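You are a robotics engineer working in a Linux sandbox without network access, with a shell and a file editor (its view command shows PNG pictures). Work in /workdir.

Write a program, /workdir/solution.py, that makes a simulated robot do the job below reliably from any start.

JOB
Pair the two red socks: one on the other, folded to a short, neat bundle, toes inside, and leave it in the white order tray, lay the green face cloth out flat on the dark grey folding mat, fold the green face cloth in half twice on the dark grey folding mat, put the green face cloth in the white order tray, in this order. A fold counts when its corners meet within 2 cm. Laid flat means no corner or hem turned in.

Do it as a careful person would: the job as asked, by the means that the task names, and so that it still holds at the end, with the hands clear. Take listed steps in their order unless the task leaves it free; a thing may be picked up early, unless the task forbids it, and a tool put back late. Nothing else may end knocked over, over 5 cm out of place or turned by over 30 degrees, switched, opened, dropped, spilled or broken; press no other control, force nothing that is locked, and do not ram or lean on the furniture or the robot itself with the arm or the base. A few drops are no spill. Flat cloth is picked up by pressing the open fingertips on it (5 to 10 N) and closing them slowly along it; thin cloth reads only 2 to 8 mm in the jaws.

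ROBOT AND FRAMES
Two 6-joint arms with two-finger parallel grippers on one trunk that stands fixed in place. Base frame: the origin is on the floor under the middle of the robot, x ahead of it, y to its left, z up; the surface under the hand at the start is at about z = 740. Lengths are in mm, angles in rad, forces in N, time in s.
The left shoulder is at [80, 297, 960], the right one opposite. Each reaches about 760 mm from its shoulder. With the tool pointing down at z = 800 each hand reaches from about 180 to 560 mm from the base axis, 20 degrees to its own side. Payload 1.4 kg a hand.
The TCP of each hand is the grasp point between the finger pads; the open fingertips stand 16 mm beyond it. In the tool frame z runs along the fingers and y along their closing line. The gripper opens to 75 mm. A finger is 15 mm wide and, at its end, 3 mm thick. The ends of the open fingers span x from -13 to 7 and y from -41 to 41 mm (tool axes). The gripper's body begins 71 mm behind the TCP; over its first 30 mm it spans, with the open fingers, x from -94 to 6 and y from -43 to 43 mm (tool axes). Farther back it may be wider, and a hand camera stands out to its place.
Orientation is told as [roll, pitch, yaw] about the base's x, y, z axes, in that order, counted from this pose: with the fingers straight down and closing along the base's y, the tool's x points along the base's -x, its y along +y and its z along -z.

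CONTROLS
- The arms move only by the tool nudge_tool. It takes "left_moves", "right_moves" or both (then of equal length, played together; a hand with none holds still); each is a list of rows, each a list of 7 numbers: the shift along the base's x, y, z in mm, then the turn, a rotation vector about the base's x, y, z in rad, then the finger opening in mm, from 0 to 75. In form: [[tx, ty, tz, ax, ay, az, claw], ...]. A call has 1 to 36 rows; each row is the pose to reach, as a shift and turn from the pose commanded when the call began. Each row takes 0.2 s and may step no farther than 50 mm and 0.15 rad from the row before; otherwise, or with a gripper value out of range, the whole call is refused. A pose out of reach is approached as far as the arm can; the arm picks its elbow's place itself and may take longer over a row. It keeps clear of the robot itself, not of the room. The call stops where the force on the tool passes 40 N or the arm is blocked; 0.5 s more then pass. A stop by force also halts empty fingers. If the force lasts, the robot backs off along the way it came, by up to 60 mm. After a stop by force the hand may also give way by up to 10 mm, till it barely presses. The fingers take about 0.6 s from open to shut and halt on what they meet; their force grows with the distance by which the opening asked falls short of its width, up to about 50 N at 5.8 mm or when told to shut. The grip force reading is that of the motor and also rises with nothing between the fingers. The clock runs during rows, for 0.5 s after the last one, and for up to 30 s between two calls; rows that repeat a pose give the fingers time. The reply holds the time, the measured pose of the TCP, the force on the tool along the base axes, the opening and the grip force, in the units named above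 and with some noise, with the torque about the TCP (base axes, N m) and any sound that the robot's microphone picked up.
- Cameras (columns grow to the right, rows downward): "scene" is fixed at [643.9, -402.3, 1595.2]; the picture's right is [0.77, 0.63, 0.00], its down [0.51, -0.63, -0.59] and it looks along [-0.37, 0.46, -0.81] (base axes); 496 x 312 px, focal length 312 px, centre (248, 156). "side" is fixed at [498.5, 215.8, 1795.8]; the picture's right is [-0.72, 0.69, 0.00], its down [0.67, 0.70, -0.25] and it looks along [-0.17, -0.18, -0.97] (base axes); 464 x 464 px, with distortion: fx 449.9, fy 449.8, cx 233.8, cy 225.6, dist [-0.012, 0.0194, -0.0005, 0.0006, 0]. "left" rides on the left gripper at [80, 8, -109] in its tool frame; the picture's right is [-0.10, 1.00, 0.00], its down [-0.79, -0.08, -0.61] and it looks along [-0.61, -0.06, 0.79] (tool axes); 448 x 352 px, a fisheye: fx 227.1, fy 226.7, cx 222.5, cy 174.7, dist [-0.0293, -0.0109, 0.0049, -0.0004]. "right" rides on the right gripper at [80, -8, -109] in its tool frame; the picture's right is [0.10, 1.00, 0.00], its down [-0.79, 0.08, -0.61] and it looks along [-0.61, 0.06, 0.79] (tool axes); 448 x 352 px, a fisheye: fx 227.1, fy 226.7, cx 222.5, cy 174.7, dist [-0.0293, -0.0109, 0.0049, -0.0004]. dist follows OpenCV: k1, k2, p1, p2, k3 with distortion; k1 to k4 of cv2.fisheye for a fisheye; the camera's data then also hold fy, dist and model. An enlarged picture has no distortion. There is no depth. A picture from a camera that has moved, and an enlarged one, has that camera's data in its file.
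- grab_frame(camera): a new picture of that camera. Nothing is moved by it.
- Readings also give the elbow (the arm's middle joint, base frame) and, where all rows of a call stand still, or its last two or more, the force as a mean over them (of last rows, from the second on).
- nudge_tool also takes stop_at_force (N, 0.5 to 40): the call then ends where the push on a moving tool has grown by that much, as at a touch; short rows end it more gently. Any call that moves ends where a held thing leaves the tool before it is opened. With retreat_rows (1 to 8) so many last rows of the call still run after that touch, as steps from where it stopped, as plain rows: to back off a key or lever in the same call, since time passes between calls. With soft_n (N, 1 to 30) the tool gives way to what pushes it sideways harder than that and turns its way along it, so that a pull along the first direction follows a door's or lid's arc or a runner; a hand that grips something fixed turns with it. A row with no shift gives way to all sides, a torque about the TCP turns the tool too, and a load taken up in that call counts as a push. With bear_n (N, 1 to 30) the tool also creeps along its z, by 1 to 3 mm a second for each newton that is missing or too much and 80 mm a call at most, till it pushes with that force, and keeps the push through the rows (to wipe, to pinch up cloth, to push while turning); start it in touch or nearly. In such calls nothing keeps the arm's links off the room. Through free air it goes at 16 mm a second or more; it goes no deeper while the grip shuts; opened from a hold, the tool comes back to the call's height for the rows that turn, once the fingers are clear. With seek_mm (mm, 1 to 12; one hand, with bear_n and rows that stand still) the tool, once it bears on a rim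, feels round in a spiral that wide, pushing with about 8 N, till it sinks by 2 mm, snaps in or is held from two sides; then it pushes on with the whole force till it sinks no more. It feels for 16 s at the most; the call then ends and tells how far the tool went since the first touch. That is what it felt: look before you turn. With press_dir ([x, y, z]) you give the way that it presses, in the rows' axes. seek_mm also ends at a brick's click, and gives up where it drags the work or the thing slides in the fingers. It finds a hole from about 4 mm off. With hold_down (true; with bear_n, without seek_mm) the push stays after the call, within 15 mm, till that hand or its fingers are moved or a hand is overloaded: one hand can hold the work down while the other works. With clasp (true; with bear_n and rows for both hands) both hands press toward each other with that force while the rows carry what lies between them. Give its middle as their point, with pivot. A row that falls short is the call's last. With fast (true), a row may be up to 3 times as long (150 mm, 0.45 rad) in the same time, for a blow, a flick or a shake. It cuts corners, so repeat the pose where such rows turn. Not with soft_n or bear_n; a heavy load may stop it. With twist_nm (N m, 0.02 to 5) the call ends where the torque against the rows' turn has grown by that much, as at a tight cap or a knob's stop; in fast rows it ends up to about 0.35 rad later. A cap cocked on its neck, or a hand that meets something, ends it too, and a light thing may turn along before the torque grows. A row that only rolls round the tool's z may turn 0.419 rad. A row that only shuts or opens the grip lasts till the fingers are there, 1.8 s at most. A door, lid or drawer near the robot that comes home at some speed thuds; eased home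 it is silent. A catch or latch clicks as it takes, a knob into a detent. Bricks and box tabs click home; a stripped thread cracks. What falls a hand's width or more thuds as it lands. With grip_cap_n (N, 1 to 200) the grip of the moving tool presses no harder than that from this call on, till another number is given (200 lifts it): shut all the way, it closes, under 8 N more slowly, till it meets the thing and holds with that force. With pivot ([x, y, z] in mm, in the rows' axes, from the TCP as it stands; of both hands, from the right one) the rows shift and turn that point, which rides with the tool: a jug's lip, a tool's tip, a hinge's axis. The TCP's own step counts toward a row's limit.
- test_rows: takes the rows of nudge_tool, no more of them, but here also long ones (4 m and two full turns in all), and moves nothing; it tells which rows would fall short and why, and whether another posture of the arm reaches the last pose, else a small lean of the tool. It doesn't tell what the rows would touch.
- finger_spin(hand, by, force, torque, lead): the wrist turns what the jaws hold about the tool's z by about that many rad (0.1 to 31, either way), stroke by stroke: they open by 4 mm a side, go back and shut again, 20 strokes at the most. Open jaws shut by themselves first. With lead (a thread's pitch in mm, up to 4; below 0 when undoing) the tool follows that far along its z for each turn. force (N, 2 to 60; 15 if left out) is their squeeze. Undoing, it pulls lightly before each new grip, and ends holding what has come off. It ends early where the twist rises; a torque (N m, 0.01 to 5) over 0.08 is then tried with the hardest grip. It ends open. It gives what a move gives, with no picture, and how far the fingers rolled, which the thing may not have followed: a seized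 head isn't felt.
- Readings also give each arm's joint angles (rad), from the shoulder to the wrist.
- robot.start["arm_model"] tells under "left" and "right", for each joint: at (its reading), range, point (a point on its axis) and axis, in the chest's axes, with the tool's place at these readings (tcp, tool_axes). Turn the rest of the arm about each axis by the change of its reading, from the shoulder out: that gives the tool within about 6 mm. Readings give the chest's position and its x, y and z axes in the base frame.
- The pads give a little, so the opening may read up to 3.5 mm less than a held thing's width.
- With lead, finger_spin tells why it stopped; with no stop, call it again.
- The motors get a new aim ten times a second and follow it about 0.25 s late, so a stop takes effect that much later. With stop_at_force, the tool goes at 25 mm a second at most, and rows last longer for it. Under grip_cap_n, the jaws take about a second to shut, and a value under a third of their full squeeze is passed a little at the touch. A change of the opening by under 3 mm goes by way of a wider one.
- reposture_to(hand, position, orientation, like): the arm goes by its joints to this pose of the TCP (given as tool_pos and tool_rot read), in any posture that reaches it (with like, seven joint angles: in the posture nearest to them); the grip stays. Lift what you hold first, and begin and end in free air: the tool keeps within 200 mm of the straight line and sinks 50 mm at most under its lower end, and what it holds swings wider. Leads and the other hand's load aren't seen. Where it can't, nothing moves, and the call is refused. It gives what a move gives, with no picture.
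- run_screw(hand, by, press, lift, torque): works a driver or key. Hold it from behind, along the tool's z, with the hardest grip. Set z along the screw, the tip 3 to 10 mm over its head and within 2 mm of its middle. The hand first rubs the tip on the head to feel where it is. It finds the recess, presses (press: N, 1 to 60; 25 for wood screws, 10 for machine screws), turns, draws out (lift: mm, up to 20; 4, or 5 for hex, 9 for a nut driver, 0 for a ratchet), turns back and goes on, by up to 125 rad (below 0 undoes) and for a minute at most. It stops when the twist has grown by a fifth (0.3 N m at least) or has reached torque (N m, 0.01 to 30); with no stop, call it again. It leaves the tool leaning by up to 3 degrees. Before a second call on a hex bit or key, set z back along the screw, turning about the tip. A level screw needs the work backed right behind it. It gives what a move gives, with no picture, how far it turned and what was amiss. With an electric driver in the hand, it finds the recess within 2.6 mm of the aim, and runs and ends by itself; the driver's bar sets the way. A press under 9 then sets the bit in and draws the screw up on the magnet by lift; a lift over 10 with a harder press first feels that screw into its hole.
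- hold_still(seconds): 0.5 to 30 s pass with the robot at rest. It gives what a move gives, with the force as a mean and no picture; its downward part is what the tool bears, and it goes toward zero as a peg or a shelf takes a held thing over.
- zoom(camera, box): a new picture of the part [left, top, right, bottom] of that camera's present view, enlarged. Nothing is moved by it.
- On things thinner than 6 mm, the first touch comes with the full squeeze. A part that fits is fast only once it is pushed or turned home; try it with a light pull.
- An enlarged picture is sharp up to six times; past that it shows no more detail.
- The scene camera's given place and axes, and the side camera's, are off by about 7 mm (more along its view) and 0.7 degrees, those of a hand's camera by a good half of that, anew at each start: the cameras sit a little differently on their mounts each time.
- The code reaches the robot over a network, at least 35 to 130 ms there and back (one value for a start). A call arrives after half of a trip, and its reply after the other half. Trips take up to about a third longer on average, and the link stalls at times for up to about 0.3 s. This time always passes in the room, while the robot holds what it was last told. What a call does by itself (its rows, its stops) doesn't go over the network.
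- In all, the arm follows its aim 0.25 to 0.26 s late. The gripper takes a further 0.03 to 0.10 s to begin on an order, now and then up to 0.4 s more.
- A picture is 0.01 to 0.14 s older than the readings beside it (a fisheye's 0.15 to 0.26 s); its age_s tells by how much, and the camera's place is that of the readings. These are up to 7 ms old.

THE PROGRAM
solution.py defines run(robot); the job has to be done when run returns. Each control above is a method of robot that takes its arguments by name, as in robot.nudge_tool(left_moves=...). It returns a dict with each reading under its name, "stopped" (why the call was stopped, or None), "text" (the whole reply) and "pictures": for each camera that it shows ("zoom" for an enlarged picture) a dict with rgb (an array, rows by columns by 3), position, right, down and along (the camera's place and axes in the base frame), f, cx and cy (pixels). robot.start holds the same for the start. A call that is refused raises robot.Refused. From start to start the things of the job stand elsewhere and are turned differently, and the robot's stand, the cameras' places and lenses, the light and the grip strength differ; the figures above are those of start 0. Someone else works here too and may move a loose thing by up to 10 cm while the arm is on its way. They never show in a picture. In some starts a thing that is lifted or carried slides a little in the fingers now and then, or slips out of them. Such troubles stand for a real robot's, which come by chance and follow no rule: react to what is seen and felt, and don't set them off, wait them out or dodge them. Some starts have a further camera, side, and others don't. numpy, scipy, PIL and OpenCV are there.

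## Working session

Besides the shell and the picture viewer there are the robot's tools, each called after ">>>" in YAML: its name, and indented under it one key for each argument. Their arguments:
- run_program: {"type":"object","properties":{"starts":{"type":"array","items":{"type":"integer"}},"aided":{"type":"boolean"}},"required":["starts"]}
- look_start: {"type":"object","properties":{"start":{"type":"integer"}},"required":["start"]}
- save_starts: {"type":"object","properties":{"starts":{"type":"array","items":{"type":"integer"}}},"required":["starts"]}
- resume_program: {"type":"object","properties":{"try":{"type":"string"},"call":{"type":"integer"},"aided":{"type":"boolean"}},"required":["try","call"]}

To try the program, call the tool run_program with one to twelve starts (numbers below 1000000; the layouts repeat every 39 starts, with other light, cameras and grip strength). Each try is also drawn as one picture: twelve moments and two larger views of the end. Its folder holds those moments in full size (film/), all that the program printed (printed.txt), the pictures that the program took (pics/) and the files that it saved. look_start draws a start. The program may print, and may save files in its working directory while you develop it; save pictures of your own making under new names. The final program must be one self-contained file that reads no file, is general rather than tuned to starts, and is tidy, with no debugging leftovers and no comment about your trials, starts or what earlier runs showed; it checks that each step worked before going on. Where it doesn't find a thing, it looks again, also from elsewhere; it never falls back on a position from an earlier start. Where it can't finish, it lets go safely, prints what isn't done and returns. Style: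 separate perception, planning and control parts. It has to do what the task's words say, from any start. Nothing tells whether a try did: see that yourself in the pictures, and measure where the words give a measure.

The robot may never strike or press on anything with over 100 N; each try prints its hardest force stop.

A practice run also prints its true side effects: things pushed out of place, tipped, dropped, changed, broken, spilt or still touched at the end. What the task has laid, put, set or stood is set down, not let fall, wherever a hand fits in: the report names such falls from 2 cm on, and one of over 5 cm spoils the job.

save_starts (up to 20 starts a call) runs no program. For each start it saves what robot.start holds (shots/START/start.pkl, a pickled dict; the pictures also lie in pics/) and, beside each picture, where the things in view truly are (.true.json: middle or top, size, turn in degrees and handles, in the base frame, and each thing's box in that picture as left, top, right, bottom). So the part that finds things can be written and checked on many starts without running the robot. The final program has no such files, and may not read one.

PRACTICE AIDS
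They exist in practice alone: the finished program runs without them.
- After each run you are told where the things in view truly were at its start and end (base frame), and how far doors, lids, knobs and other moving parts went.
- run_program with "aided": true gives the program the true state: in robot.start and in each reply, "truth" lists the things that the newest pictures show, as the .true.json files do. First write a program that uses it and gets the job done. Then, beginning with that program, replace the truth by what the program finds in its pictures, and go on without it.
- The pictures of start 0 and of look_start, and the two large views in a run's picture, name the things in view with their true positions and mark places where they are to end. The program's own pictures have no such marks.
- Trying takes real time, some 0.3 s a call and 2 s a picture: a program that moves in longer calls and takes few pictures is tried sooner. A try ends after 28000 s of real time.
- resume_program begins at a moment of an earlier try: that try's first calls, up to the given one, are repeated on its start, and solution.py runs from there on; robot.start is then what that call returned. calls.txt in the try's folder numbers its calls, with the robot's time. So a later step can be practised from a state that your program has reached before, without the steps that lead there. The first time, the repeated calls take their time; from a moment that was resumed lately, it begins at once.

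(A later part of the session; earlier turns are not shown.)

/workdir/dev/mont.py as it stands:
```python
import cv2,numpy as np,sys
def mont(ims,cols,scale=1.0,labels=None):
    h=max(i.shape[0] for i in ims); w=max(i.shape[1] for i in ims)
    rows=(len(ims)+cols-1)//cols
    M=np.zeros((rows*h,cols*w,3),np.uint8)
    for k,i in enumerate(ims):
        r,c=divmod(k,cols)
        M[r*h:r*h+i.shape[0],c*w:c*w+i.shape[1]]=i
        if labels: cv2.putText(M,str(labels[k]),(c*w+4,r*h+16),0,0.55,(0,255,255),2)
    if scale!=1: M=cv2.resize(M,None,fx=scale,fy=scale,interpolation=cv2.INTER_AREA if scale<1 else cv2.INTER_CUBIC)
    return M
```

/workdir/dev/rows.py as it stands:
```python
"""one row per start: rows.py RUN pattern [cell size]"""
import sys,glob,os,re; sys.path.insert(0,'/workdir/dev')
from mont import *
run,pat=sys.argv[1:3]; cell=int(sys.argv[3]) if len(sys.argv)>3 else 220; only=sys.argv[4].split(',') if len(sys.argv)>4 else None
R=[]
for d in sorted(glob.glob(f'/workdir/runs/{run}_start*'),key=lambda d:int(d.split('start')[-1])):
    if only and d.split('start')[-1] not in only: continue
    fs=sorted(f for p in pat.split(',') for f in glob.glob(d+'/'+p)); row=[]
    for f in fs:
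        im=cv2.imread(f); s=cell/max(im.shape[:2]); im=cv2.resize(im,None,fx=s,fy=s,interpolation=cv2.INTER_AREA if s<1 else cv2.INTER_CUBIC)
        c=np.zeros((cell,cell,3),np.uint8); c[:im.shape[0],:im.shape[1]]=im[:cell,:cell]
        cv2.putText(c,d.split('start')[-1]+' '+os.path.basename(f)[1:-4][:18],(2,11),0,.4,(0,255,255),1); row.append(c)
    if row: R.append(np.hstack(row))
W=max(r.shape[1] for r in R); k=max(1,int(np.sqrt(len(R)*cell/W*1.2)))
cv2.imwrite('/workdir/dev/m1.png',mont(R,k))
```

>>> run_program:
  starts: [117,120,121,124,137,138,155,118,129,141,128,119]

```text
start 117: the program ran to its end; ended at 170 s after 101 calls; force stops 8, the hardest at 45 N; side effects: none; picture: runs/022_start117/film.png
truly, at the start (base frame, mm): white order tray top [390.0, 399.0, 745.0], turned 97.0 degrees; red sock middle [287.0, 130.0, 746.0]; red sock middle [437.0, 110.0, 746.0]; green face cloth middle [373.0, -163.0, 760.0]; dark grey folding mat top [350.0, 130.0, 742.0], turned 90.0 degrees; white order tray middle [390.0, 399.0, 761.0], turned -83.0 degrees; brown folding box lid flap middle [330.0, -357.0, 741.0], turned to 0.0 degrees (shut 90.0, open 0.0)
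truly, at the end (base frame, mm): white order tray top [390.0, 399.0, 745.0], turned 97.0 degrees; red sock middle [287.0, 130.0, 746.0]; red sock middle [437.0, 110.0, 746.0]; green face cloth middle [373.0, -163.0, 760.0]; dark grey folding mat top [350.0, 130.0, 742.0], turned 90.0 degrees; brown folding box left lid wing middle [228.0, -447.0, 741.0], turned to 0.0 degrees (shut 90.0, open 0.0); brown folding box left back ear middle [217.0, -549.0, 741.0], turned to 0.0 degrees (shut 90.0, open 0.0); brown folding box back wall middle [330.0, -548.0, 741.0], turned to -0.0 degrees (shut 90.0, open 0.0); brown folding box lid middle [330.0, -450.0, 741.0], turned to 0.0 degrees (shut 90.0, open 0.0); white order tray middle [390.0, 399.0, 761.0], turned -83.0 degrees; brown folding box left side middle [217.0, -652.0, 741.0], turned to -0.0 degrees (shut 90.0, open 0.0); brown folding box lid flap middle [330.0, -357.0, 741.0], turned to 0.0 degrees (shut 90.0, open 0.0); brown folding box middle [330.0, -652.0, 741.0], turned 0.0 degrees; brown folding box right lid wing middle [432.0, -447.0, 741.0], turned to 0.0 degrees (shut 90.0, open 0.0); brown folding box right back ear middle [443.0, -549.0, 741.0], turned to 0.0 degrees (shut 90.0, open 0.0); brown folding box right side middle [443.0, -652.0, 741.0], turned to -0.0 degrees (shut 90.0, open 0.0)
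truly, parts that move: brown folding box lid flap turns from 90 (shut) to 0 (open) degrees: 0 at the start, 0 to 0 on the way, 0 at the end; brown folding box left back ear turns from 90 (shut) to 0 (open) degrees: 0 at the start, 0 to 0 on the way, 0 at the end; brown folding box left lid wing turns from 90 (shut) to 0 (open) degrees: 0 at the start, 0 to 0 on the way, 0 at the end; brown folding box back wall turns from 90 (shut) to 0 (open) degrees: -0 at the start, -0 to -0 on the way, -0 at the end; brown folding box lid turns from 90 (shut) to 0 (open) degrees: 0 at the start, 0 to 0 on the way, 0 at the end; brown folding box left side turns from 90 (shut) to 0 (open) degrees: -0 at the start, -0 to -0 on the way, -0 at the end; brown folding box right lid wing turns from 90 (shut) to 0 (open) degrees: 0 at the start, 0 to 0 on the way, 0 at the end; brown folding box right back ear turns from 90 (shut) to 0 (open) degrees: 0 at the start, 0 to 0 on the way, 0 at the end
170s stack !stopped in row 2 (left h stack !stopped in row 3 (left h stack !stopped in row 2 (left h stack !stopped in row 3 (left h stack !stopped in row 2 (left h stack !stopped in row 2 (left h stack !stopped in row 2 (left h stack !stopped in row 3 (left h FAIL(gave up)

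start 120: the program ran to its end; ended at 283 s after 199 calls; force stops 0; side effects: none; picture: runs/022_start120/film.png
truly, at the start (base frame, mm): white order tray top [431.0, 366.0, 744.0], turned -89.0 degrees; red sock middle [287.0, 80.0, 746.0]; red sock middle [437.0, 60.0, 746.0]; green face cloth middle [378.0, -203.0, 760.0]; dark grey folding mat top [350.0, 80.0, 742.0], turned 90.0 degrees; white order tray middle [431.0, 366.0, 760.0], turned 91.0 degrees; brown folding box lid flap middle [330.0, -407.0, 741.0], turned to 0.0 degrees (shut 90.0, open 0.0)
truly, at the end (base frame, mm): white order tray top [431.0, 366.0, 744.0], turned -89.0 degrees; red sock middle [524.0, 377.0, 759.0]; red sock middle [515.0, 363.0, 761.0]; green face cloth middle [362.0, 358.0, 759.0]; dark grey folding mat top [350.0, 80.0, 742.0], turned 90.0 degrees; brown folding box left lid wing middle [228.0, -497.0, 741.0], turned to 0.0 degrees (shut 90.0, open 0.0); brown folding box lid middle [330.0, -500.0, 741.0], turned to 0.0 degrees (shut 90.0, open 0.0); brown folding box lid flap middle [330.0, -407.0, 741.0], turned to 0.0 degrees (shut 90.0, open 0.0); brown folding box left back ear middle [217.0, -599.0, 741.0], turned to 0.0 degrees (shut 90.0, open 0.0); brown folding box back wall middle [330.0, -598.0, 741.0], turned to -0.0 degrees (shut 90.0, open 0.0); brown folding box right lid wing middle [432.0, -497.0, 741.0], turned to 0.0 degrees (shut 90.0, open 0.0); white order tray middle [431.0, 366.0, 760.0], turned 91.0 degrees; brown folding box right back ear middle [443.0, -599.0, 741.0], turned to 0.0 degrees (shut 90.0, open 0.0); brown folding box left side middle [217.0, -702.0, 741.0], turned to -0.0 degrees (shut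 90.0, open 0.0); brown folding box middle [330.0, -702.0, 741.0], turned 0.0 degrees; brown folding box right side middle [443.0, -702.0, 741.0], turned to -0.0 degrees (shut 90.0, open 0.0)
truly, parts that move: brown folding box lid flap turns from 90 (shut) to 0 (open) degrees: 0 at the start, 0 to 0 on the way, 0 at the end; brown folding box left lid wing turns from 90 (shut) to 0 (open) degrees: 0 at the start, 0 to 0 on the way, 0 at the end; brown folding box lid turns from 90 (shut) to 0 (open) degrees: 0 at the start, 0 to 0 on the way, 0 at the end; brown folding box left back ear turns from 90 (shut) to 0 (open) degrees: 0 at the start, 0 to 0 on the way, 0 at the end; brown folding box back wall turns from 90 (shut) to 0 (open) degrees: -0 at the start, -0 to -0 on the way, -0 at the end; brown folding box right lid wing turns from 90 (shut) to 0 (open) degrees: 0 at the start, 0 to 0 on the way, 0 at the end; brown folding box left side turns from 90 (shut) to 0 (open) degrees: -0 at the start, -0 to -0 on the way, -0 at the end; brown folding box right back ear turns from 90 (shut) to 0 (open) degrees: 0 at the start, 0 to 0 on the way, 0 at the end
281s stack toe cuff stow OK drag !not where  drag lay_out !not where  lay_out f1 f2 stow OK

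start 121: the program ran to its end; ended at 480 s after 327 calls; force stops 0; side effects: none; picture: runs/022_start121/film.png
truly, at the start (base frame, mm): white order tray top [654.0, 323.0, 745.0], turned 85.0 degrees; red sock middle [337.0, 80.0, 746.0]; red sock middle [487.0, 60.0, 746.0]; green face cloth middle [345.0, -206.0, 758.0]; dark grey folding mat top [400.0, 80.0, 742.0], turned 90.0 degrees; white order tray middle [654.0, 323.0, 761.0], turned -95.0 degrees; brown folding box lid flap middle [380.0, -407.0, 741.0], turned to 0.0 degrees (shut 90.0, open 0.0)
truly, at the end (base frame, mm): white order tray top [654.0, 323.0, 745.0], turned 85.0 degrees; red sock middle [726.0, 320.0, 757.0]; red sock middle [725.0, 322.0, 758.0]; green face cloth middle [361.0, 62.0, 749.0]; dark grey folding mat top [400.0, 80.0, 742.0], turned 90.0 degrees; brown folding box left lid wing middle [278.0, -497.0, 741.0], turned to 0.0 degrees (shut 90.0, open 0.0); brown folding box left back ear middle [267.0, -599.0, 741.0], turned to 0.0 degrees (shut 90.0, open 0.0); brown folding box lid middle [380.0, -500.0, 741.0], turned to 0.0 degrees (shut 90.0, open 0.0); brown folding box lid flap middle [380.0, -407.0, 741.0], turned to 0.0 degrees (shut 90.0, open 0.0); brown folding box back wall middle [380.0, -598.0, 741.0], turned to -0.0 degrees (shut 90.0, open 0.0); brown folding box left side middle [267.0, -702.0, 741.0], turned to -0.0 degrees (shut 90.0, open 0.0); brown folding box right lid wing middle [482.0, -497.0, 741.0], turned to 0.0 degrees (shut 90.0, open 0.0); brown folding box middle [380.0, -702.0, 741.0], turned 0.0 degrees; brown folding box right back ear middle [493.0, -599.0, 741.0], turned to 0.0 degrees (shut 90.0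, open 0.0); brown folding box left front ear middle [267.0, -804.0, 741.0], turned to -0.0 degrees (shut 90.0, open 0.0); brown folding box right side middle [493.0, -702.0, 741.0], turned to -0.0 degrees (shut 90.0, open 0.0)
truly, parts that move: brown folding box lid flap turns from 90 (shut) to 0 (open) degrees: 0 at the start, 0 to 0 on the way, 0 at the end; brown folding box left lid wing turns from 90 (shut) to 0 (open) degrees: 0 at the start, 0 to 0 on the way, 0 at the end; brown folding box left back ear turns from 90 (shut) to 0 (open) degrees: 0 at the start, 0 to 0 on the way, 0 at the end; brown folding box lid turns from 90 (shut) to 0 (open) degrees: 0 at the start, 0 to 0 on the way, 0 at the end; brown folding box back wall turns from 90 (shut) to 0 (open) degrees: -0 at the start, -0 to -0 on the way, -0 at the end; brown folding box left side turns from 90 (shut) to 0 (open) degrees: -0 at the start, -0 to -0 on the way, -0 at the end; brown folding box right lid wing turns from 90 (shut) to 0 (open) degrees: 0 at the start, 0 to 0 on the way, 0 at the end; brown folding box right back ear turns from 90 (shut) to 0 (open) degrees: 0 at the start, 0 to 0 on the way, 0 at the end
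480s stack toe cuff stow OK drag lay_out f1 lay_out lay_out lay_out lay_out lay_out lay_out lay_out lay_out f1 FAIL(gave up)

start 124: the program ran to its end; ended at 422 s after 291 calls; force stops 0; side effects: none; picture: runs/022_start124/film.png
truly, at the start (base frame, mm): white order tray top [350.0, 365.0, 744.0], turned 90.0 degrees; red sock middle [287.0, 80.0, 746.0]; red sock middle [437.0, 60.0, 746.0]; green face cloth middle [331.0, -201.0, 759.0]; dark grey folding mat top [350.0, 80.0, 742.0], turned 90.0 degrees; white order tray middle [350.0, 365.0, 760.0], turned -90.0 degrees; brown folding box lid flap middle [330.0, -407.0, 741.0], turned to 0.0 degrees (shut 90.0, open 0.0)
truly, at the end (base frame, mm): white order tray top [350.0, 365.0, 744.0], turned 90.0 degrees; red sock middle [434.0, 361.0, 758.0]; red sock middle [432.0, 365.0, 759.0]; green face cloth middle [315.0, 87.0, 749.0]; dark grey folding mat top [350.0, 80.0, 742.0], turned 90.0 degrees; brown folding box left lid wing middle [228.0, -497.0, 741.0], turned to 0.0 degrees (shut 90.0, open 0.0); brown folding box lid middle [330.0, -500.0, 741.0], turned to 0.0 degrees (shut 90.0, open 0.0); brown folding box lid flap middle [330.0, -407.0, 741.0], turned to 0.0 degrees (shut 90.0, open 0.0); white order tray middle [350.0, 365.0, 760.0], turned -90.0 degrees; brown folding box left back ear middle [217.0, -599.0, 741.0], turned to 0.0 degrees (shut 90.0, open 0.0); brown folding box back wall middle [330.0, -598.0, 741.0], turned to -0.0 degrees (shut 90.0, open 0.0); brown folding box right lid wing middle [432.0, -497.0, 741.0], turned to 0.0 degrees (shut 90.0, open 0.0); brown folding box right back ear middle [443.0, -599.0, 741.0], turned to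 0.0 degrees (shut 90.0, open 0.0); brown folding box left side middle [217.0, -702.0, 741.0], turned to -0.0 degrees (shut 90.0, open 0.0); brown folding box middle [330.0, -702.0, 741.0], turned 0.0 degrees; brown folding box right side middle [443.0, -702.0, 741.0], turned to -0.0 degrees (shut 90.0, open 0.0)
truly, parts that move: brown folding box lid flap turns from 90 (shut) to 0 (open) degrees: 0 at the start, 0 to 0 on the way, 0 at the end; brown folding box left lid wing turns from 90 (shut) to 0 (open) degrees: 0 at the start, 0 to 0 on the way, 0 at the end; brown folding box lid turns from 90 (shut) to 0 (open) degrees: 0 at the start, 0 to 0 on the way, 0 at the end; brown folding box left back ear turns from 90 (shut) to 0 (open) degrees: 0 at the start, 0 to 0 on the way, 0 at the end; brown folding box back wall turns from 90 (shut) to 0 (open) degrees: -0 at the start, -0 to -0 on the way, -0 at the end; brown folding box right lid wing turns from 90 (shut) to 0 (open) degrees: 0 at the start, 0 to 0 on the way, 0 at the end; brown folding box right back ear turns from 90 (shut) to 0 (open) degrees: 0 at the start, 0 to 0 on the way, 0 at the end; brown folding box left side turns from 90 (shut) to 0 (open) degrees: -0 at the start, -0 to -0 on the way, -0 at the end
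422s stack toe cuff stow OK drag lay_out f1 f2 drag !not where  drag drag drag lay_out !not in the lay_out !left hand out of reach,  drag lay_out FAIL(gave up)

start 137: the program ran to its end; ended at 222 s after 137 calls; force stops 0; side effects: none; picture: runs/022_start137/film.png
truly, at the start (base frame, mm): white order tray top [402.0, 217.0, 744.0], turned 88.0 degrees; red sock middle [287.0, -70.0, 746.0]; red sock middle [437.0, -90.0, 746.0]; green face cloth middle [319.0, -345.0, 757.0]; dark grey folding mat top [350.0, -70.0, 742.0], turned 90.0 degrees; white order tray middle [402.0, 217.0, 760.0], turned -92.0 degrees; brown folding box lid flap middle [330.0, -557.0, 741.0], turned to 0.0 degrees (shut 90.0, open 0.0)
truly, at the end (base frame, mm): white order tray top [402.0, 217.0, 744.0], turned 88.0 degrees; red sock middle [609.0, 67.0, 753.0]; red sock middle [523.0, 35.0, 751.0]; green face cloth middle [319.0, -345.0, 757.0]; dark grey folding mat top [350.0, -70.0, 742.0], turned 90.0 degrees; brown folding box lid flap middle [330.0, -557.0, 741.0], turned to 0.0 degrees (shut 90.0, open 0.0); brown folding box left lid wing middle [228.0, -647.0, 741.0], turned to 0.0 degrees (shut 90.0, open 0.0); brown folding box lid middle [330.0, -650.0, 741.0], turned to 0.0 degrees (shut 90.0, open 0.0); blue t-shirt middle [404.0, 620.0, 742.0]; brown folding box right lid wing middle [432.0, -647.0, 741.0], turned to 0.0 degrees (shut 90.0, open 0.0); brown folding box left back ear middle [217.0, -749.0, 741.0], turned to 0.0 degrees (shut 90.0, open 0.0); brown folding box back wall middle [330.0, -748.0, 741.0], turned to -0.0 degrees (shut 90.0, open 0.0); brown folding box right back ear middle [443.0, -749.0, 741.0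], turned to 0.0 degrees (shut 90.0, open 0.0); white order tray middle [402.0, 217.0, 760.0], turned -92.0 degrees; brown folding box left side middle [217.0, -852.0, 741.0], turned to -0.0 degrees (shut 90.0, open 0.0); brown folding box middle [330.0, -852.0, 741.0], turned 0.0 degrees
truly, parts that move: brown folding box lid flap turns from 90 (shut) to 0 (open) degrees: 0 at the start, 0 to 0 on the way, 0 at the end; brown folding box left lid wing turns from 90 (shut) to 0 (open) degrees: 0 at the start, 0 to 0 on the way, 0 at the end; brown folding box lid turns from 90 (shut) to 0 (open) degrees: 0 at the start, 0 to 0 on the way, 0 at the end; brown folding box right lid wing turns from 90 (shut) to 0 (open) degrees: 0 at the start, 0 to 0 on the way, 0 at the end; brown folding box left back ear turns from 90 (shut) to 0 (open) degrees: 0 at the start, 0 to 0 on the way, 0 at the end; brown folding box back wall turns from 90 (shut) to 0 (open) degrees: -0 at the start, -0 to -0 on the way, -0 at the end; brown folding box right back ear turns from 90 (shut) to 0 (open) degrees: 0 at the start, 0 to 0 on the way, 0 at the end; brown folding box left side turns from 90 (shut) to 0 (open) degrees: -0 at the start, -0 to -0 on the way, -0 at the end
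222s stack toe toe toe toe spread !stopped in row 17 (right spread !right hand out of reach, spread !right hand out of reach, FAIL(gave up)

start 138: the program ran to its end; ended at 196 s after 136 calls; force stops 0; side effects: none; picture: runs/022_start138/film.png
truly, at the start (base frame, mm): white order tray top [498.0, 227.0, 744.0], turned -89.0 degrees; red sock middle [287.0, -70.0, 746.0]; red sock middle [437.0, -90.0, 746.0]; green face cloth middle [309.0, -353.0, 760.0]; dark grey folding mat top [350.0, -70.0, 742.0], turned 90.0 degrees; white order tray middle [498.0, 227.0, 760.0], turned 91.0 degrees; brown folding box lid flap middle [330.0, -557.0, 741.0], turned to 0.0 degrees (shut 90.0, open 0.0); brown folding box lid middle [330.0, -650.0, 741.0], turned to 0.0 degrees (shut 90.0, open 0.0); brown folding box left lid wing middle [228.0, -647.0, 741.0], turned to 0.0 degrees (shut 90.0, open 0.0)
truly, at the end (base frame, mm): white order tray top [501.0, 227.0, 744.0], turned -89.0 degrees; red sock middle [596.0, 235.0, 758.0]; red sock middle [588.0, 246.0, 757.0]; green face cloth middle [309.0, -353.0, 760.0]; dark grey folding mat top [350.0, -70.0, 742.0], turned 90.0 degrees; brown folding box lid flap middle [330.0, -557.0, 741.0], turned to 0.0 degrees (shut 90.0, open 0.0); brown folding box left lid wing middle [228.0, -647.0, 741.0], turned to 0.0 degrees (shut 90.0, open 0.0); brown folding box lid middle [330.0, -650.0, 741.0], turned to 0.0 degrees (shut 90.0, open 0.0); blue t-shirt middle [404.0, 620.0, 742.0]; brown folding box right lid wing middle [432.0, -647.0, 741.0], turned to 0.0 degrees (shut 90.0, open 0.0); brown folding box left back ear middle [217.0, -749.0, 741.0], turned to 0.0 degrees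 (shut 90.0, open 0.0); brown folding box back wall middle [330.0, -748.0, 741.0], turned to -0.0 degrees (shut 90.0, open 0.0); brown folding box right back ear middle [443.0, -749.0, 741.0], turned to 0.0 degrees (shut 90.0, open 0.0); white order tray middle [501.0, 227.0, 760.0], turned 91.0 degrees; brown folding box left side middle [217.0, -852.0, 741.0], turned to -0.0 degrees (shut 90.0, open 0.0); brown folding box middle [330.0, -852.0, 741.0], turned 0.0 degrees
truly, parts that move: brown folding box lid flap turns from 90 (shut) to 0 (open) degrees: 0 at the start, 0 to 0 on the way, 0 at the end; brown folding box lid turns from 90 (shut) to 0 (open) degrees: 0 at the start, 0 to 0 on the way, 0 at the end; brown folding box left lid wing turns from 90 (shut) to 0 (open) degrees: 0 at the start, 0 to 0 on the way, 0 at the end; brown folding box right lid wing turns from 90 (shut) to 0 (open) degrees: 0 at the start, 0 to 0 on the way, 0 at the end; brown folding box left back ear turns from 90 (shut) to 0 (open) degrees: 0 at the start, 0 to 0 on the way, 0 at the end; brown folding box back wall turns from 90 (shut) to 0 (open) degrees: -0 at the start, -0 to -0 on the way, -0 at the end; brown folding box right back ear turns from 90 (shut) to 0 (open) degrees: 0 at the start, 0 to 0 on the way, 0 at the end; brown folding box left side turns from 90 (shut) to 0 (open) degrees: -0 at the start, -0 to -0 on the way, -0 at the end
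196s stack toe cuff stow !not where  stow stow cuff !not where  cuff FAIL(gave up)

start 155: the program ran to its end; ended at 467 s after 300 calls; force stops 0; side effects: none; picture: runs/022_start155/film.png
truly, at the start (base frame, mm): white order tray top [350.0, 415.0, 744.0], turned 90.0 degrees; red sock middle [287.0, 130.0, 746.0]; red sock middle [437.0, 110.0, 746.0]; green face cloth middle [341.0, -156.0, 759.0]; dark grey folding mat top [350.0, 130.0, 742.0], turned 90.0 degrees; white order tray middle [350.0, 415.0, 760.0], turned -90.0 degrees; brown folding box lid flap middle [330.0, -357.0, 741.0], turned to 0.0 degrees (shut 90.0, open 0.0)
truly, at the end (base frame, mm): white order tray top [350.0, 415.0, 744.0], turned 90.0 degrees; red sock middle [441.0, 420.0, 761.0]; red sock middle [439.0, 420.0, 761.0]; green face cloth middle [325.0, 55.0, 751.0]; dark grey folding mat top [350.0, 130.0, 742.0], turned 90.0 degrees; brown folding box left lid wing middle [228.0, -447.0, 741.0], turned to 0.0 degrees (shut 90.0, open 0.0); brown folding box left back ear middle [217.0, -549.0, 741.0], turned to 0.0 degrees (shut 90.0, open 0.0); brown folding box back wall middle [330.0, -548.0, 741.0], turned to -0.0 degrees (shut 90.0, open 0.0); brown folding box lid middle [330.0, -450.0, 741.0], turned to 0.0 degrees (shut 90.0, open 0.0); white order tray middle [350.0, 415.0, 760.0], turned -90.0 degrees; brown folding box left side middle [217.0, -652.0, 741.0], turned to -0.0 degrees (shut 90.0, open 0.0); brown folding box lid flap middle [330.0, -357.0, 741.0], turned to 0.0 degrees (shut 90.0, open 0.0); brown folding box middle [330.0, -652.0, 741.0], turned 0.0 degrees; brown folding box right lid wing middle [432.0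, -447.0, 741.0], turned to 0.0 degrees (shut 90.0, open 0.0); brown folding box right back ear middle [443.0, -549.0, 741.0], turned to 0.0 degrees (shut 90.0, open 0.0); brown folding box right side middle [443.0, -652.0, 741.0], turned to -0.0 degrees (shut 90.0, open 0.0)
truly, parts that move: brown folding box lid flap turns from 90 (shut) to 0 (open) degrees: 0 at the start, 0 to 0 on the way, 0 at the end; brown folding box left lid wing turns from 90 (shut) to 0 (open) degrees: 0 at the start, 0 to 0 on the way, 0 at the end; brown folding box left back ear turns from 90 (shut) to 0 (open) degrees: 0 at the start, 0 to 0 on the way, 0 at the end; brown folding box lid turns from 90 (shut) to 0 (open) degrees: 0 at the start, 0 to 0 on the way, 0 at the end; brown folding box back wall turns from 90 (shut) to 0 (open) degrees: -0 at the start, -0 to -0 on the way, -0 at the end; brown folding box left side turns from 90 (shut) to 0 (open) degrees: -0 at the start, -0 to -0 on the way, -0 at the end; brown folding box right lid wing turns from 90 (shut) to 0 (open) degrees: 0 at the start, 0 to 0 on the way, 0 at the end; brown folding box right back ear turns from 90 (shut) to 0 (open) degrees: 0 at the start, 0 to 0 on the way, 0 at the end
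467s stack toe spread spread toe cuff stow OK drag lay_out f1 !not in the lay_out f1 f2 drag drag lay_out FAIL(time)

start 118: the program ran to its end; ended at 276 s after 195 calls; force stops 0; side effects: none; picture: runs/022_start118/film.png
truly, at the start (base frame, mm): white order tray top [500.0, 215.0, 744.0], turned 90.0 degrees; red sock middle [437.0, -70.0, 746.0]; red sock middle [587.0, -90.0, 746.0]; green face cloth middle [549.0, -364.0, 757.0]; dark grey folding mat top [500.0, -70.0, 742.0], turned 90.0 degrees; white order tray middle [500.0, 215.0, 760.0], turned -90.0 degrees; brown folding box lid flap middle [480.0, -557.0, 741.0], turned to 0.0 degrees (shut 90.0, open 0.0)
truly, at the end (base frame, mm): white order tray top [500.0, 215.0, 744.0], turned 90.0 degrees; red sock middle [602.0, 231.0, 758.0]; red sock middle [604.0, 242.0, 766.0]; green face cloth middle [427.0, 231.0, 762.0]; dark grey folding mat top [500.0, -70.0, 742.0], turned 90.0 degrees; brown folding box left lid wing middle [378.0, -647.0, 741.0], turned to 0.0 degrees (shut 90.0, open 0.0); brown folding box lid flap middle [480.0, -557.0, 741.0], turned to 0.0 degrees (shut 90.0, open 0.0); brown folding box lid middle [480.0, -650.0, 741.0], turned to 0.0 degrees (shut 90.0, open 0.0); brown folding box left back ear middle [367.0, -749.0, 741.0], turned to 0.0 degrees (shut 90.0, open 0.0); blue t-shirt middle [554.0, 620.0, 742.0]; brown folding box back wall middle [480.0, -748.0, 741.0], turned to -0.0 degrees (shut 90.0, open 0.0); brown folding box right lid wing middle [582.0, -647.0, 741.0], turned to 0.0 degrees (shut 90.0, open 0.0); brown folding box left side middle [367.0, -852.0, 741.0], turned to -0.0 degrees (shut 90.0, open 0.0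); white order tray middle [500.0, 215.0, 760.0], turned -90.0 degrees
truly, parts that move: brown folding box lid flap turns from 90 (shut) to 0 (open) degrees: 0 at the start, 0 to 0 on the way, 0 at the end; brown folding box left lid wing turns from 90 (shut) to 0 (open) degrees: 0 at the start, 0 to 0 on the way, 0 at the end; brown folding box lid turns from 90 (shut) to 0 (open) degrees: 0 at the start, 0 to 0 on the way, 0 at the end; brown folding box left back ear turns from 90 (shut) to 0 (open) degrees: 0 at the start, 0 to 0 on the way, 0 at the end; brown folding box back wall turns from 90 (shut) to 0 (open) degrees: -0 at the start, -0 to -0 on the way, -0 at the end; brown folding box right lid wing turns from 90 (shut) to 0 (open) degrees: 0 at the start, 0 to 0 on the way, 0 at the end; brown folding box left side turns from 90 (shut) to 0 (open) degrees: -0 at the start, -0 to -0 on the way, -0 at the end
273s stack toe cuff stow OK drag !not in the drag lay_out f1 f2 stow OK

start 129: the program ran to its end; ended at 470 s after 314 calls; force stops 0; side effects: none; picture: runs/022_start129/film.png
truly, at the start (base frame, mm): white order tray top [500.0, 415.0, 744.0], turned 90.0 degrees; red sock middle [437.0, 130.0, 746.0]; red sock middle [587.0, 110.0, 746.0]; green face cloth middle [494.0, -138.0, 759.0]; dark grey folding mat top [500.0, 130.0, 742.0], turned 90.0 degrees; white order tray middle [500.0, 415.0, 760.0], turned -90.0 degrees; brown folding box lid flap middle [480.0, -357.0, 741.0], turned to 0.0 degrees (shut 90.0, open 0.0)
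truly, at the end (base frame, mm): white order tray top [500.0, 415.0, 744.0], turned 90.0 degrees; red sock middle [584.0, 422.0, 756.0]; red sock middle [585.0, 420.0, 756.0]; green face cloth middle [466.0, 139.0, 745.0]; dark grey folding mat top [500.0, 130.0, 742.0], turned 90.0 degrees; brown folding box left back ear middle [367.0, -549.0, 741.0], turned to 0.0 degrees (shut 90.0, open 0.0); brown folding box left lid wing middle [378.0, -447.0, 741.0], turned to 0.0 degrees (shut 90.0, open 0.0); brown folding box left side middle [367.0, -652.0, 741.0], turned to -0.0 degrees (shut 90.0, open 0.0); brown folding box lid middle [480.0, -450.0, 741.0], turned to 0.0 degrees (shut 90.0, open 0.0); brown folding box back wall middle [480.0, -548.0, 741.0], turned to -0.0 degrees (shut 90.0, open 0.0); white order tray middle [500.0, 415.0, 760.0], turned -90.0 degrees; brown folding box lid flap middle [480.0, -357.0, 741.0], turned to 0.0 degrees (shut 90.0, open 0.0); brown folding box middle [480.0, -652.0, 741.0], turned 0.0 degrees; brown folding box left front ear middle [367.0, -754.0, 741.0], turned to -0.0 degrees (shut 90.0, open 0.0); brown folding box right lid wing middle [582.0, -447.0, 741.0], turned to 0.0 degrees (shut 90.0, open 0.0); brown folding box right back ear middle [593.0, -549.0, 741.0], turned to 0.0 degrees (shut 90.0, open 0.0)
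truly, parts that move: brown folding box lid flap turns from 90 (shut) to 0 (open) degrees: 0 at the start, 0 to 0 on the way, 0 at the end; brown folding box left back ear turns from 90 (shut) to 0 (open) degrees: 0 at the start, 0 to 0 on the way, 0 at the end; brown folding box left lid wing turns from 90 (shut) to 0 (open) degrees: 0 at the start, 0 to 0 on the way, 0 at the end; brown folding box left side turns from 90 (shut) to 0 (open) degrees: -0 at the start, -0 to -0 on the way, -0 at the end; brown folding box lid turns from 90 (shut) to 0 (open) degrees: 0 at the start, 0 to 0 on the way, 0 at the end; brown folding box back wall turns from 90 (shut) to 0 (open) degrees: -0 at the start, -0 to -0 on the way, -0 at the end; brown folding box left front ear turns from 90 (shut) to 0 (open) degrees: -0 at the start, -0 to -0 on the way, -0 at the end; brown folding box right lid wing turns from 90 (shut) to 0 (open) degrees: 0 at the start, 0 to 0 on the way, 0 at the end
470s stack toe cuff stow OK drag !not in the drag lay_out f1 !stopped in row 13 (right f2 !stopped in row 3 (left h f2 !not in the f2 lay_out !left hand out of reach,  lay_out lay_out lay_out f1 !stopped in row 4 (left h FAIL(gave up)

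start 141: the program ran to its end; ended at 264 s after 151 calls; force stops 1, the hardest at 40 N; side effects: none; picture: runs/022_start141/film.png
truly, at the start (base frame, mm): white order tray top [414.0, 241.0, 745.0], turned 86.0 degrees; red sock middle [337.0, -20.0, 746.0]; red sock middle [487.0, -40.0, 746.0]; green face cloth middle [440.0, -298.0, 758.0]; dark grey folding mat top [400.0, -20.0, 742.0], turned 90.0 degrees; white order tray middle [414.0, 241.0, 761.0], turned -94.0 degrees; brown folding box lid flap middle [380.0, -507.0, 741.0], turned to 0.0 degrees (shut 90.0, open 0.0)
truly, at the end (base frame, mm): white order tray top [403.0, 262.0, 744.0], turned 87.0 degrees; red sock middle [340.0, 2.0, 749.0]; red sock middle [531.0, -15.0, 747.0]; green face cloth middle [440.0, -298.0, 758.0]; dark grey folding mat top [400.0, -20.0, 742.0], turned 90.0 degrees; brown folding box left lid wing middle [278.0, -597.0, 741.0], turned to 0.0 degrees (shut 90.0, open 0.0); brown folding box lid flap middle [380.0, -507.0, 741.0], turned to 0.0 degrees (shut 90.0, open 0.0); brown folding box lid middle [380.0, -600.0, 741.0], turned to 0.0 degrees (shut 90.0, open 0.0); brown folding box left back ear middle [267.0, -699.0, 741.0], turned to 0.0 degrees (shut 90.0, open 0.0); brown folding box back wall middle [380.0, -698.0, 741.0], turned to -0.0 degrees (shut 90.0, open 0.0); brown folding box right lid wing middle [482.0, -597.0, 741.0], turned to 0.0 degrees (shut 90.0, open 0.0); blue t-shirt middle [454.0, 670.0, 742.0]; white order tray middle [403.0, 262.0, 760.0], turned -93.0 degrees; brown folding box right back ear middle [493.0, -699.0, 741.0], turned to 0.0 degrees (shut 90.0, open 0.0); brown folding box left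 side middle [267.0, -802.0, 741.0], turned to -0.0 degrees (shut 90.0, open 0.0); brown folding box middle [380.0, -802.0, 741.0], turned 0.0 degrees
truly, parts that move: brown folding box lid flap turns from 90 (shut) to 0 (open) degrees: 0 at the start, 0 to 0 on the way, 0 at the end; brown folding box left lid wing turns from 90 (shut) to 0 (open) degrees: 0 at the start, 0 to 0 on the way, 0 at the end; brown folding box lid turns from 90 (shut) to 0 (open) degrees: 0 at the start, 0 to 0 on the way, 0 at the end; brown folding box left back ear turns from 90 (shut) to 0 (open) degrees: 0 at the start, 0 to 0 on the way, 0 at the end; brown folding box back wall turns from 90 (shut) to 0 (open) degrees: -0 at the start, -0 to -0 on the way, -0 at the end; brown folding box right lid wing turns from 90 (shut) to 0 (open) degrees: 0 at the start, 0 to 0 on the way, 0 at the end; brown folding box left side turns from 90 (shut) to 0 (open) degrees: -0 at the start, -0 to -0 on the way, -0 at the end; brown folding box right back ear turns from 90 (shut) to 0 (open) degrees: 0 at the start, 0 to 0 on the way, 0 at the end
264s stack !stopped in row 6 (left h spread spread !not in the spread spread spread spread spread FAIL(gave up)

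start 128: the program ran to its end; ended at 386 s after 276 calls; force stops 0; side effects: order tray was pushed out of place; picture: runs/022_start128/film.png
truly, at the start (base frame, mm): white order tray top [559.0, 441.0, 744.0], turned -89.0 degrees; red sock middle [387.0, 130.0, 746.0]; red sock middle [537.0, 110.0, 746.0]; green face cloth middle [458.0, -149.0, 759.0]; dark grey folding mat top [450.0, 130.0, 742.0], turned 90.0 degrees; white order tray middle [559.0, 441.0, 760.0], turned 91.0 degrees; brown folding box lid flap middle [430.0, -357.0, 741.0], turned to 0.0 degrees (shut 90.0, open 0.0)
truly, at the end (base frame, mm): white order tray top [517.0, 400.0, 744.0], turned -90.0 degrees; red sock middle [623.0, 405.0, 758.0]; red sock middle [621.0, 404.0, 757.0]; green face cloth middle [444.0, 394.0, 758.0]; dark grey folding mat top [450.0, 130.0, 742.0], turned 90.0 degrees; brown folding box left back ear middle [317.0, -549.0, 741.0], turned to 0.0 degrees (shut 90.0, open 0.0); brown folding box left lid wing middle [328.0, -447.0, 741.0], turned to 0.0 degrees (shut 90.0, open 0.0); brown folding box left side middle [317.0, -652.0, 741.0], turned to -0.0 degrees (shut 90.0, open 0.0); brown folding box lid middle [430.0, -450.0, 741.0], turned to 0.0 degrees (shut 90.0, open 0.0); brown folding box back wall middle [430.0, -548.0, 741.0], turned to -0.0 degrees (shut 90.0, open 0.0); brown folding box lid flap middle [430.0, -357.0, 741.0], turned to 0.0 degrees (shut 90.0, open 0.0); brown folding box middle [430.0, -652.0, 741.0], turned 0.0 degrees; brown folding box left front ear middle [317.0, -754.0, 741.0], turned to -0.0 degrees (shut 90.0, open 0.0); white order tray middle [517.0, 400.0, 760.0], turned 90.0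 degrees; brown folding box right lid wing middle [532.0, -447.0, 741.0], turned to 0.0 degrees (shut 90.0, open 0.0); brown folding box right back ear middle [543.0, -549.0, 741.0], turned to 0.0 degrees (shut 90.0, open 0.0)
truly, parts that move: brown folding box lid flap turns from 90 (shut) to 0 (open) degrees: 0 at the start, 0 to 0 on the way, 0 at the end; brown folding box left back ear turns from 90 (shut) to 0 (open) degrees: 0 at the start, 0 to 0 on the way, 0 at the end; brown folding box left lid wing turns from 90 (shut) to 0 (open) degrees: 0 at the start, 0 to 0 on the way, 0 at the end; brown folding box left side turns from 90 (shut) to 0 (open) degrees: -0 at the start, -0 to -0 on the way, -0 at the end; brown folding box back wall turns from 90 (shut) to 0 (open) degrees: -0 at the start, -0 to -0 on the way, -0 at the end; brown folding box lid turns from 90 (shut) to 0 (open) degrees: 0 at the start, 0 to 0 on the way, 0 at the end; brown folding box right lid wing turns from 90 (shut) to 0 (open) degrees: 0 at the start, 0 to 0 on the way, 0 at the end; brown folding box right back ear turns from 90 (shut) to 0 (open) degrees: 0 at the start, 0 to 0 on the way, 0 at the end
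386s stack toe cuff stow OK drag lay_out f1 f2 stow drag !not in the drag !not in the drag !not in the drag !not in the drag !not in the drag !not in the drag !not in the FAIL(gave up)

start 119: the program ran to its end; ended at 480 s after 312 calls; force stops 0; side effects: none; picture: runs/022_start119/film.png
truly, at the start (base frame, mm): white order tray top [450.0, 265.0, 744.0], turned 90.0 degrees; red sock middle [387.0, -20.0, 746.0]; red sock middle [537.0, -40.0, 746.0]; green face cloth middle [414.0, -303.0, 760.0]; dark grey folding mat top [450.0, -20.0, 742.0], turned 90.0 degrees; white order tray middle [450.0, 265.0, 760.0], turned -90.0 degrees; brown folding box lid flap middle [430.0, -507.0, 741.0], turned to 0.0 degrees (shut 90.0, open 0.0)
truly, at the end (base frame, mm): white order tray top [450.0, 265.0, 744.0], turned 90.0 degrees; red sock middle [537.0, 279.0, 753.0]; red sock middle [533.0, 273.0, 757.0]; green face cloth middle [430.0, -19.0, 745.0]; dark grey folding mat top [450.0, -20.0, 742.0], turned 90.0 degrees; brown folding box left lid wing middle [328.0, -597.0, 741.0], turned to 0.0 degrees (shut 90.0, open 0.0); brown folding box lid flap middle [430.0, -507.0, 741.0], turned to 0.0 degrees (shut 90.0, open 0.0); brown folding box lid middle [430.0, -600.0, 741.0], turned to 0.0 degrees (shut 90.0, open 0.0); brown folding box left back ear middle [317.0, -699.0, 741.0], turned to 0.0 degrees (shut 90.0, open 0.0); brown folding box back wall middle [430.0, -698.0, 741.0], turned to -0.0 degrees (shut 90.0, open 0.0); brown folding box right lid wing middle [532.0, -597.0, 741.0], turned to 0.0 degrees (shut 90.0, open 0.0); white order tray middle [450.0, 265.0, 760.0], turned -90.0 degrees; brown folding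 box left side middle [317.0, -802.0, 741.0], turned to -0.0 degrees (shut 90.0, open 0.0); blue t-shirt middle [504.0, 670.0, 742.0]; brown folding box middle [430.0, -802.0, 741.0], turned 0.0 degrees; brown folding box right back ear middle [543.0, -699.0, 741.0], turned to 0.0 degrees (shut 90.0, open 0.0)
truly, parts that move: brown folding box lid flap turns from 90 (shut) to 0 (open) degrees: 0 at the start, 0 to 0 on the way, 0 at the end; brown folding box left lid wing turns from 90 (shut) to 0 (open) degrees: 0 at the start, 0 to 0 on the way, 0 at the end; brown folding box lid turns from 90 (shut) to 0 (open) degrees: 0 at the start, 0 to 0 on the way, 0 at the end; brown folding box left back ear turns from 90 (shut) to 0 (open) degrees: 0 at the start, 0 to 0 on the way, 0 at the end; brown folding box back wall turns from 90 (shut) to 0 (open) degrees: -0 at the start, -0 to -0 on the way, -0 at the end; brown folding box right lid wing turns from 90 (shut) to 0 (open) degrees: 0 at the start, 0 to 0 on the way, 0 at the end; brown folding box left side turns from 90 (shut) to 0 (open) degrees: -0 at the start, -0 to -0 on the way, -0 at the end; brown folding box right back ear turns from 90 (shut) to 0 (open) degrees: 0 at the start, 0 to 0 on the way, 0 at the end
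479s stack toe cuff stow OK drag !not where  drag lay_out f1 f2 lay_out f1 f2 lay_out !right hand out of reach, lay_out lay_out lay_out FAIL(gave up)
```

```bash
cd /workdir; for s in 117 141; do echo "--- $s"; grep -v "^drift" runs/022_start$s/log.txt | sed -n '6,24p' | cut -c1-210; done; python3 dev/rows.py 022 "s0[1-8]*.png" 150 117,137,138,141,155,120
```

```text
--- 117
#16 [23|42] nudge  L16 [260.2 495.  940.7] Fz=-2.6 g=39.8/0 R16 [ 259.8 -496.3  939.3] Fz=-1.7 g=40.1/0
== LOOK 1 call 19 [a19.5 291x121 s318][a19.3 291x119 s314] at [294.3 133.9] tray [386. 404.]
== DO stack 2.1 l[321.6 253.4]y0l4>[472. 233.]y0 r[216.5  33.1]y150l40>[365.7  14.4]y145
#21 [32|58] nudge  L25 [323.  270.9 819. ] Fz=1.0 g=29.6/0 R25 [213.7  19.5 821. ] Fz=1.9 g=29.2/0
#24 [34|69] nudge  L3 [318.8 266.8 779.8] Fz=13.7 g=29.6/1 R3 [213.3  21.4 770. ] Fz=1.9 g=29.2/0
#25 [35|70] nudge  L2 [318.7 267.2 779.6] Fz=4.7 g=29.6/0 R2 [215.3  23.2 757.1] Fz=-0.3 g=29.2/0 STOP stopped in row 2 (left hand): the force on the tool passed its limit at 42 N (the readings !right hand out 
SETBACK stopped in row 2 (left hand): the force on the tool passed its limit at 42 N (the readings are from after the stop); the commanded pose is now the measured one
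#26 [36|72] nudge  L1 [318.4 263.6 780.5] Fz=3.0 g=40.3/0 R1 [214.5  22.3 757. ] Fz=-0.2 g=40.3/0
#27 [42|78] nudge  L26 [258.7 495.4 935.6] Fz=-2.1 g=40.4/0 R26 [ 259.8 -497.   938.9] Fz=-2.5 g=40.3/0
== LOOK 2 call 30 [a19.5 291x121 s319][a19.2 291x119 s314] at [294.3 133.9] tray [386. 404.]
== DO stack 2.1 l[320.9 253.6]y0l4>[472. 233.]y0 r[216.6  33.1]y150l40>[365.7  14.4]y145
#32 [52|97] nudge  L25 [320.6 270.2 815.1] Fz=0.6 g=28.6/0 R25 [211.8  18.2 820.8] Fz=1.3 g=29.0/0
#35 [53|104] nudge  L3 [316.5 267.2 780.4] Fz=2.0 g=28.5/0 R3 [206.8  12.4 774.2] Fz=-2.2 g=29.0/0 STOP stopped in row 3 (left hand): the force on the tool passed its limit at 40 N (the readings
SETBACK stopped in row 3 (left hand): the force on the tool passed its limit at 40 N (the readings are from after the stop); the commanded pose is now the measured one
#36 [54|105] nudge  L1 [316.5 264.1 781.6] Fz=0.6 g=39.3/0 R1 [204.6   9.5 775.7] Fz=-3.1 g=39.9/0
#37 [60|111] nudge  L25 [260.2 495.2 939.8] Fz=-0.8 g=39.6/0 R25 [ 262.7 -494.7  948.5] Fz=-2.3 g=39.9/0
== LOOK 3 call 40 [a19.5 291x121 s317][a19.2 291x119 s314] at [294.3 133.9] tray [386. 404.]
== DO stack 2.1 l[321.4 252.4]y0l4>[472. 233.]y0 r[216.7  33.1]y150l40>[365.9  14.5]y145
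#42 [69|128] nudge  L25 [321.6 269.3 819.1] Fz=1.5 g=29.5/0 R25 [214.9  21.8 828.4] Fz=1.6 g=29.4/0
--- 141
#16 [22|42] nudge  L14 [259.3 496.7 941. ] Fz=-2.0 g=40.2/0 R14 [ 260.2 -495.4  940.3] Fz=-2.7 g=39.9/0
== LOOK 1 call 19 [a19.0 291x119 s316][a19.0 290x120 s317] at [489.8 -37.7] tray [412. 240.]
== DO stack 1.7 l[370.7 101.1]y0l4>[519.  81.]y0 r[ 257.  -113.1]y-60l-4>[ 405.6 -132.1]y-60
#21 [28|55] nudge  L14 [373.7 117.  821.9] Fz=2.1 g=28.9/0 R14 [ 241.9 -119.3  821.1] Fz=1.2 g=29.8/0
#24 [29|60] nudge  L3 [367.7 116.1 777.3] Fz=8.5 g=28.9/0 R3 [ 243.7 -117.1  768.9] Fz=2.4 g=29.8/0
#25 [30|64] nudge  L2 [367.6 115.3 774. ] Fz=23.9 g=29.1/1 R2 [ 241.8 -117.1  744.1] Fz=2.1 g=29.8/0
close_in l [-0.   4.2 32.8] > [-0.1  3.4 29.5] r [ 0.7 -0.4 24.4] > [-1.2 -0.4 -0.4]
#26 [32|71] nudge  L2 [366.8 115.1 771.9] Fz=30.5 g=29.1/1 R2 [ 240.9 -117.7  741.7] Fz=7.3 g=28.9/0
#27 [33|85] nudge {'grip_cap_n': 200} L7 [367.5 106.9 738.8] Fz=2.9 g=8.9/0 R7 [ 247.3 -112.5  742.1] Fz=1.9 g=3.5/2 STOP stopped in row 6 (left hand): the force on the tool passed its limit at 40 N (the readin
SETBACK stopped in row 6 (left hand): the force on the tool passed its limit at 40 N (the readings are from after the stop); the commanded pose is now the measured one
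#28 [35|116] nudge  L4 [364.4  70.  740.6] Fz=1.5 g=0.2/44 R4 [ 267.6 -107.4  745. ] Fz=2.2 g=1.9/56
#29 [37|137] nudge  L3 [362.4  71.3 741.1] Fz=0.5 g=44.9/0 R3 [ 266.2 -108.4  744.8] Fz=0.6 g=45.3/0
#30 [40|160] nudge  R15 [ 260.9 -496.9  938.6] Fz=-2.9 g=39.9/0
#31 [44|167] nudge  L16 [255.2 498.4 939.2] Fz=-2.0 g=40.2/0
== LOOK 2 call 34 [a35.7 292x264 s409] at [424.4 -42.7] tray [412. 240.]
== DO spread 10.7 l[515.9  81.1]y-20l12>[397.9 100.4]y0
#36 [51|179] nudge  L16 [519.9  94.6 827.7] Fz=2.2 g=28.7/0
#38 [52|183] nudge  L3 [520.   92.5 775.3] Fz=1.6 g=28.7/0
#39 [54|184] nudge  L2 [519.5  91.4 745.5] Fz=1.9 g=28.7/0
```

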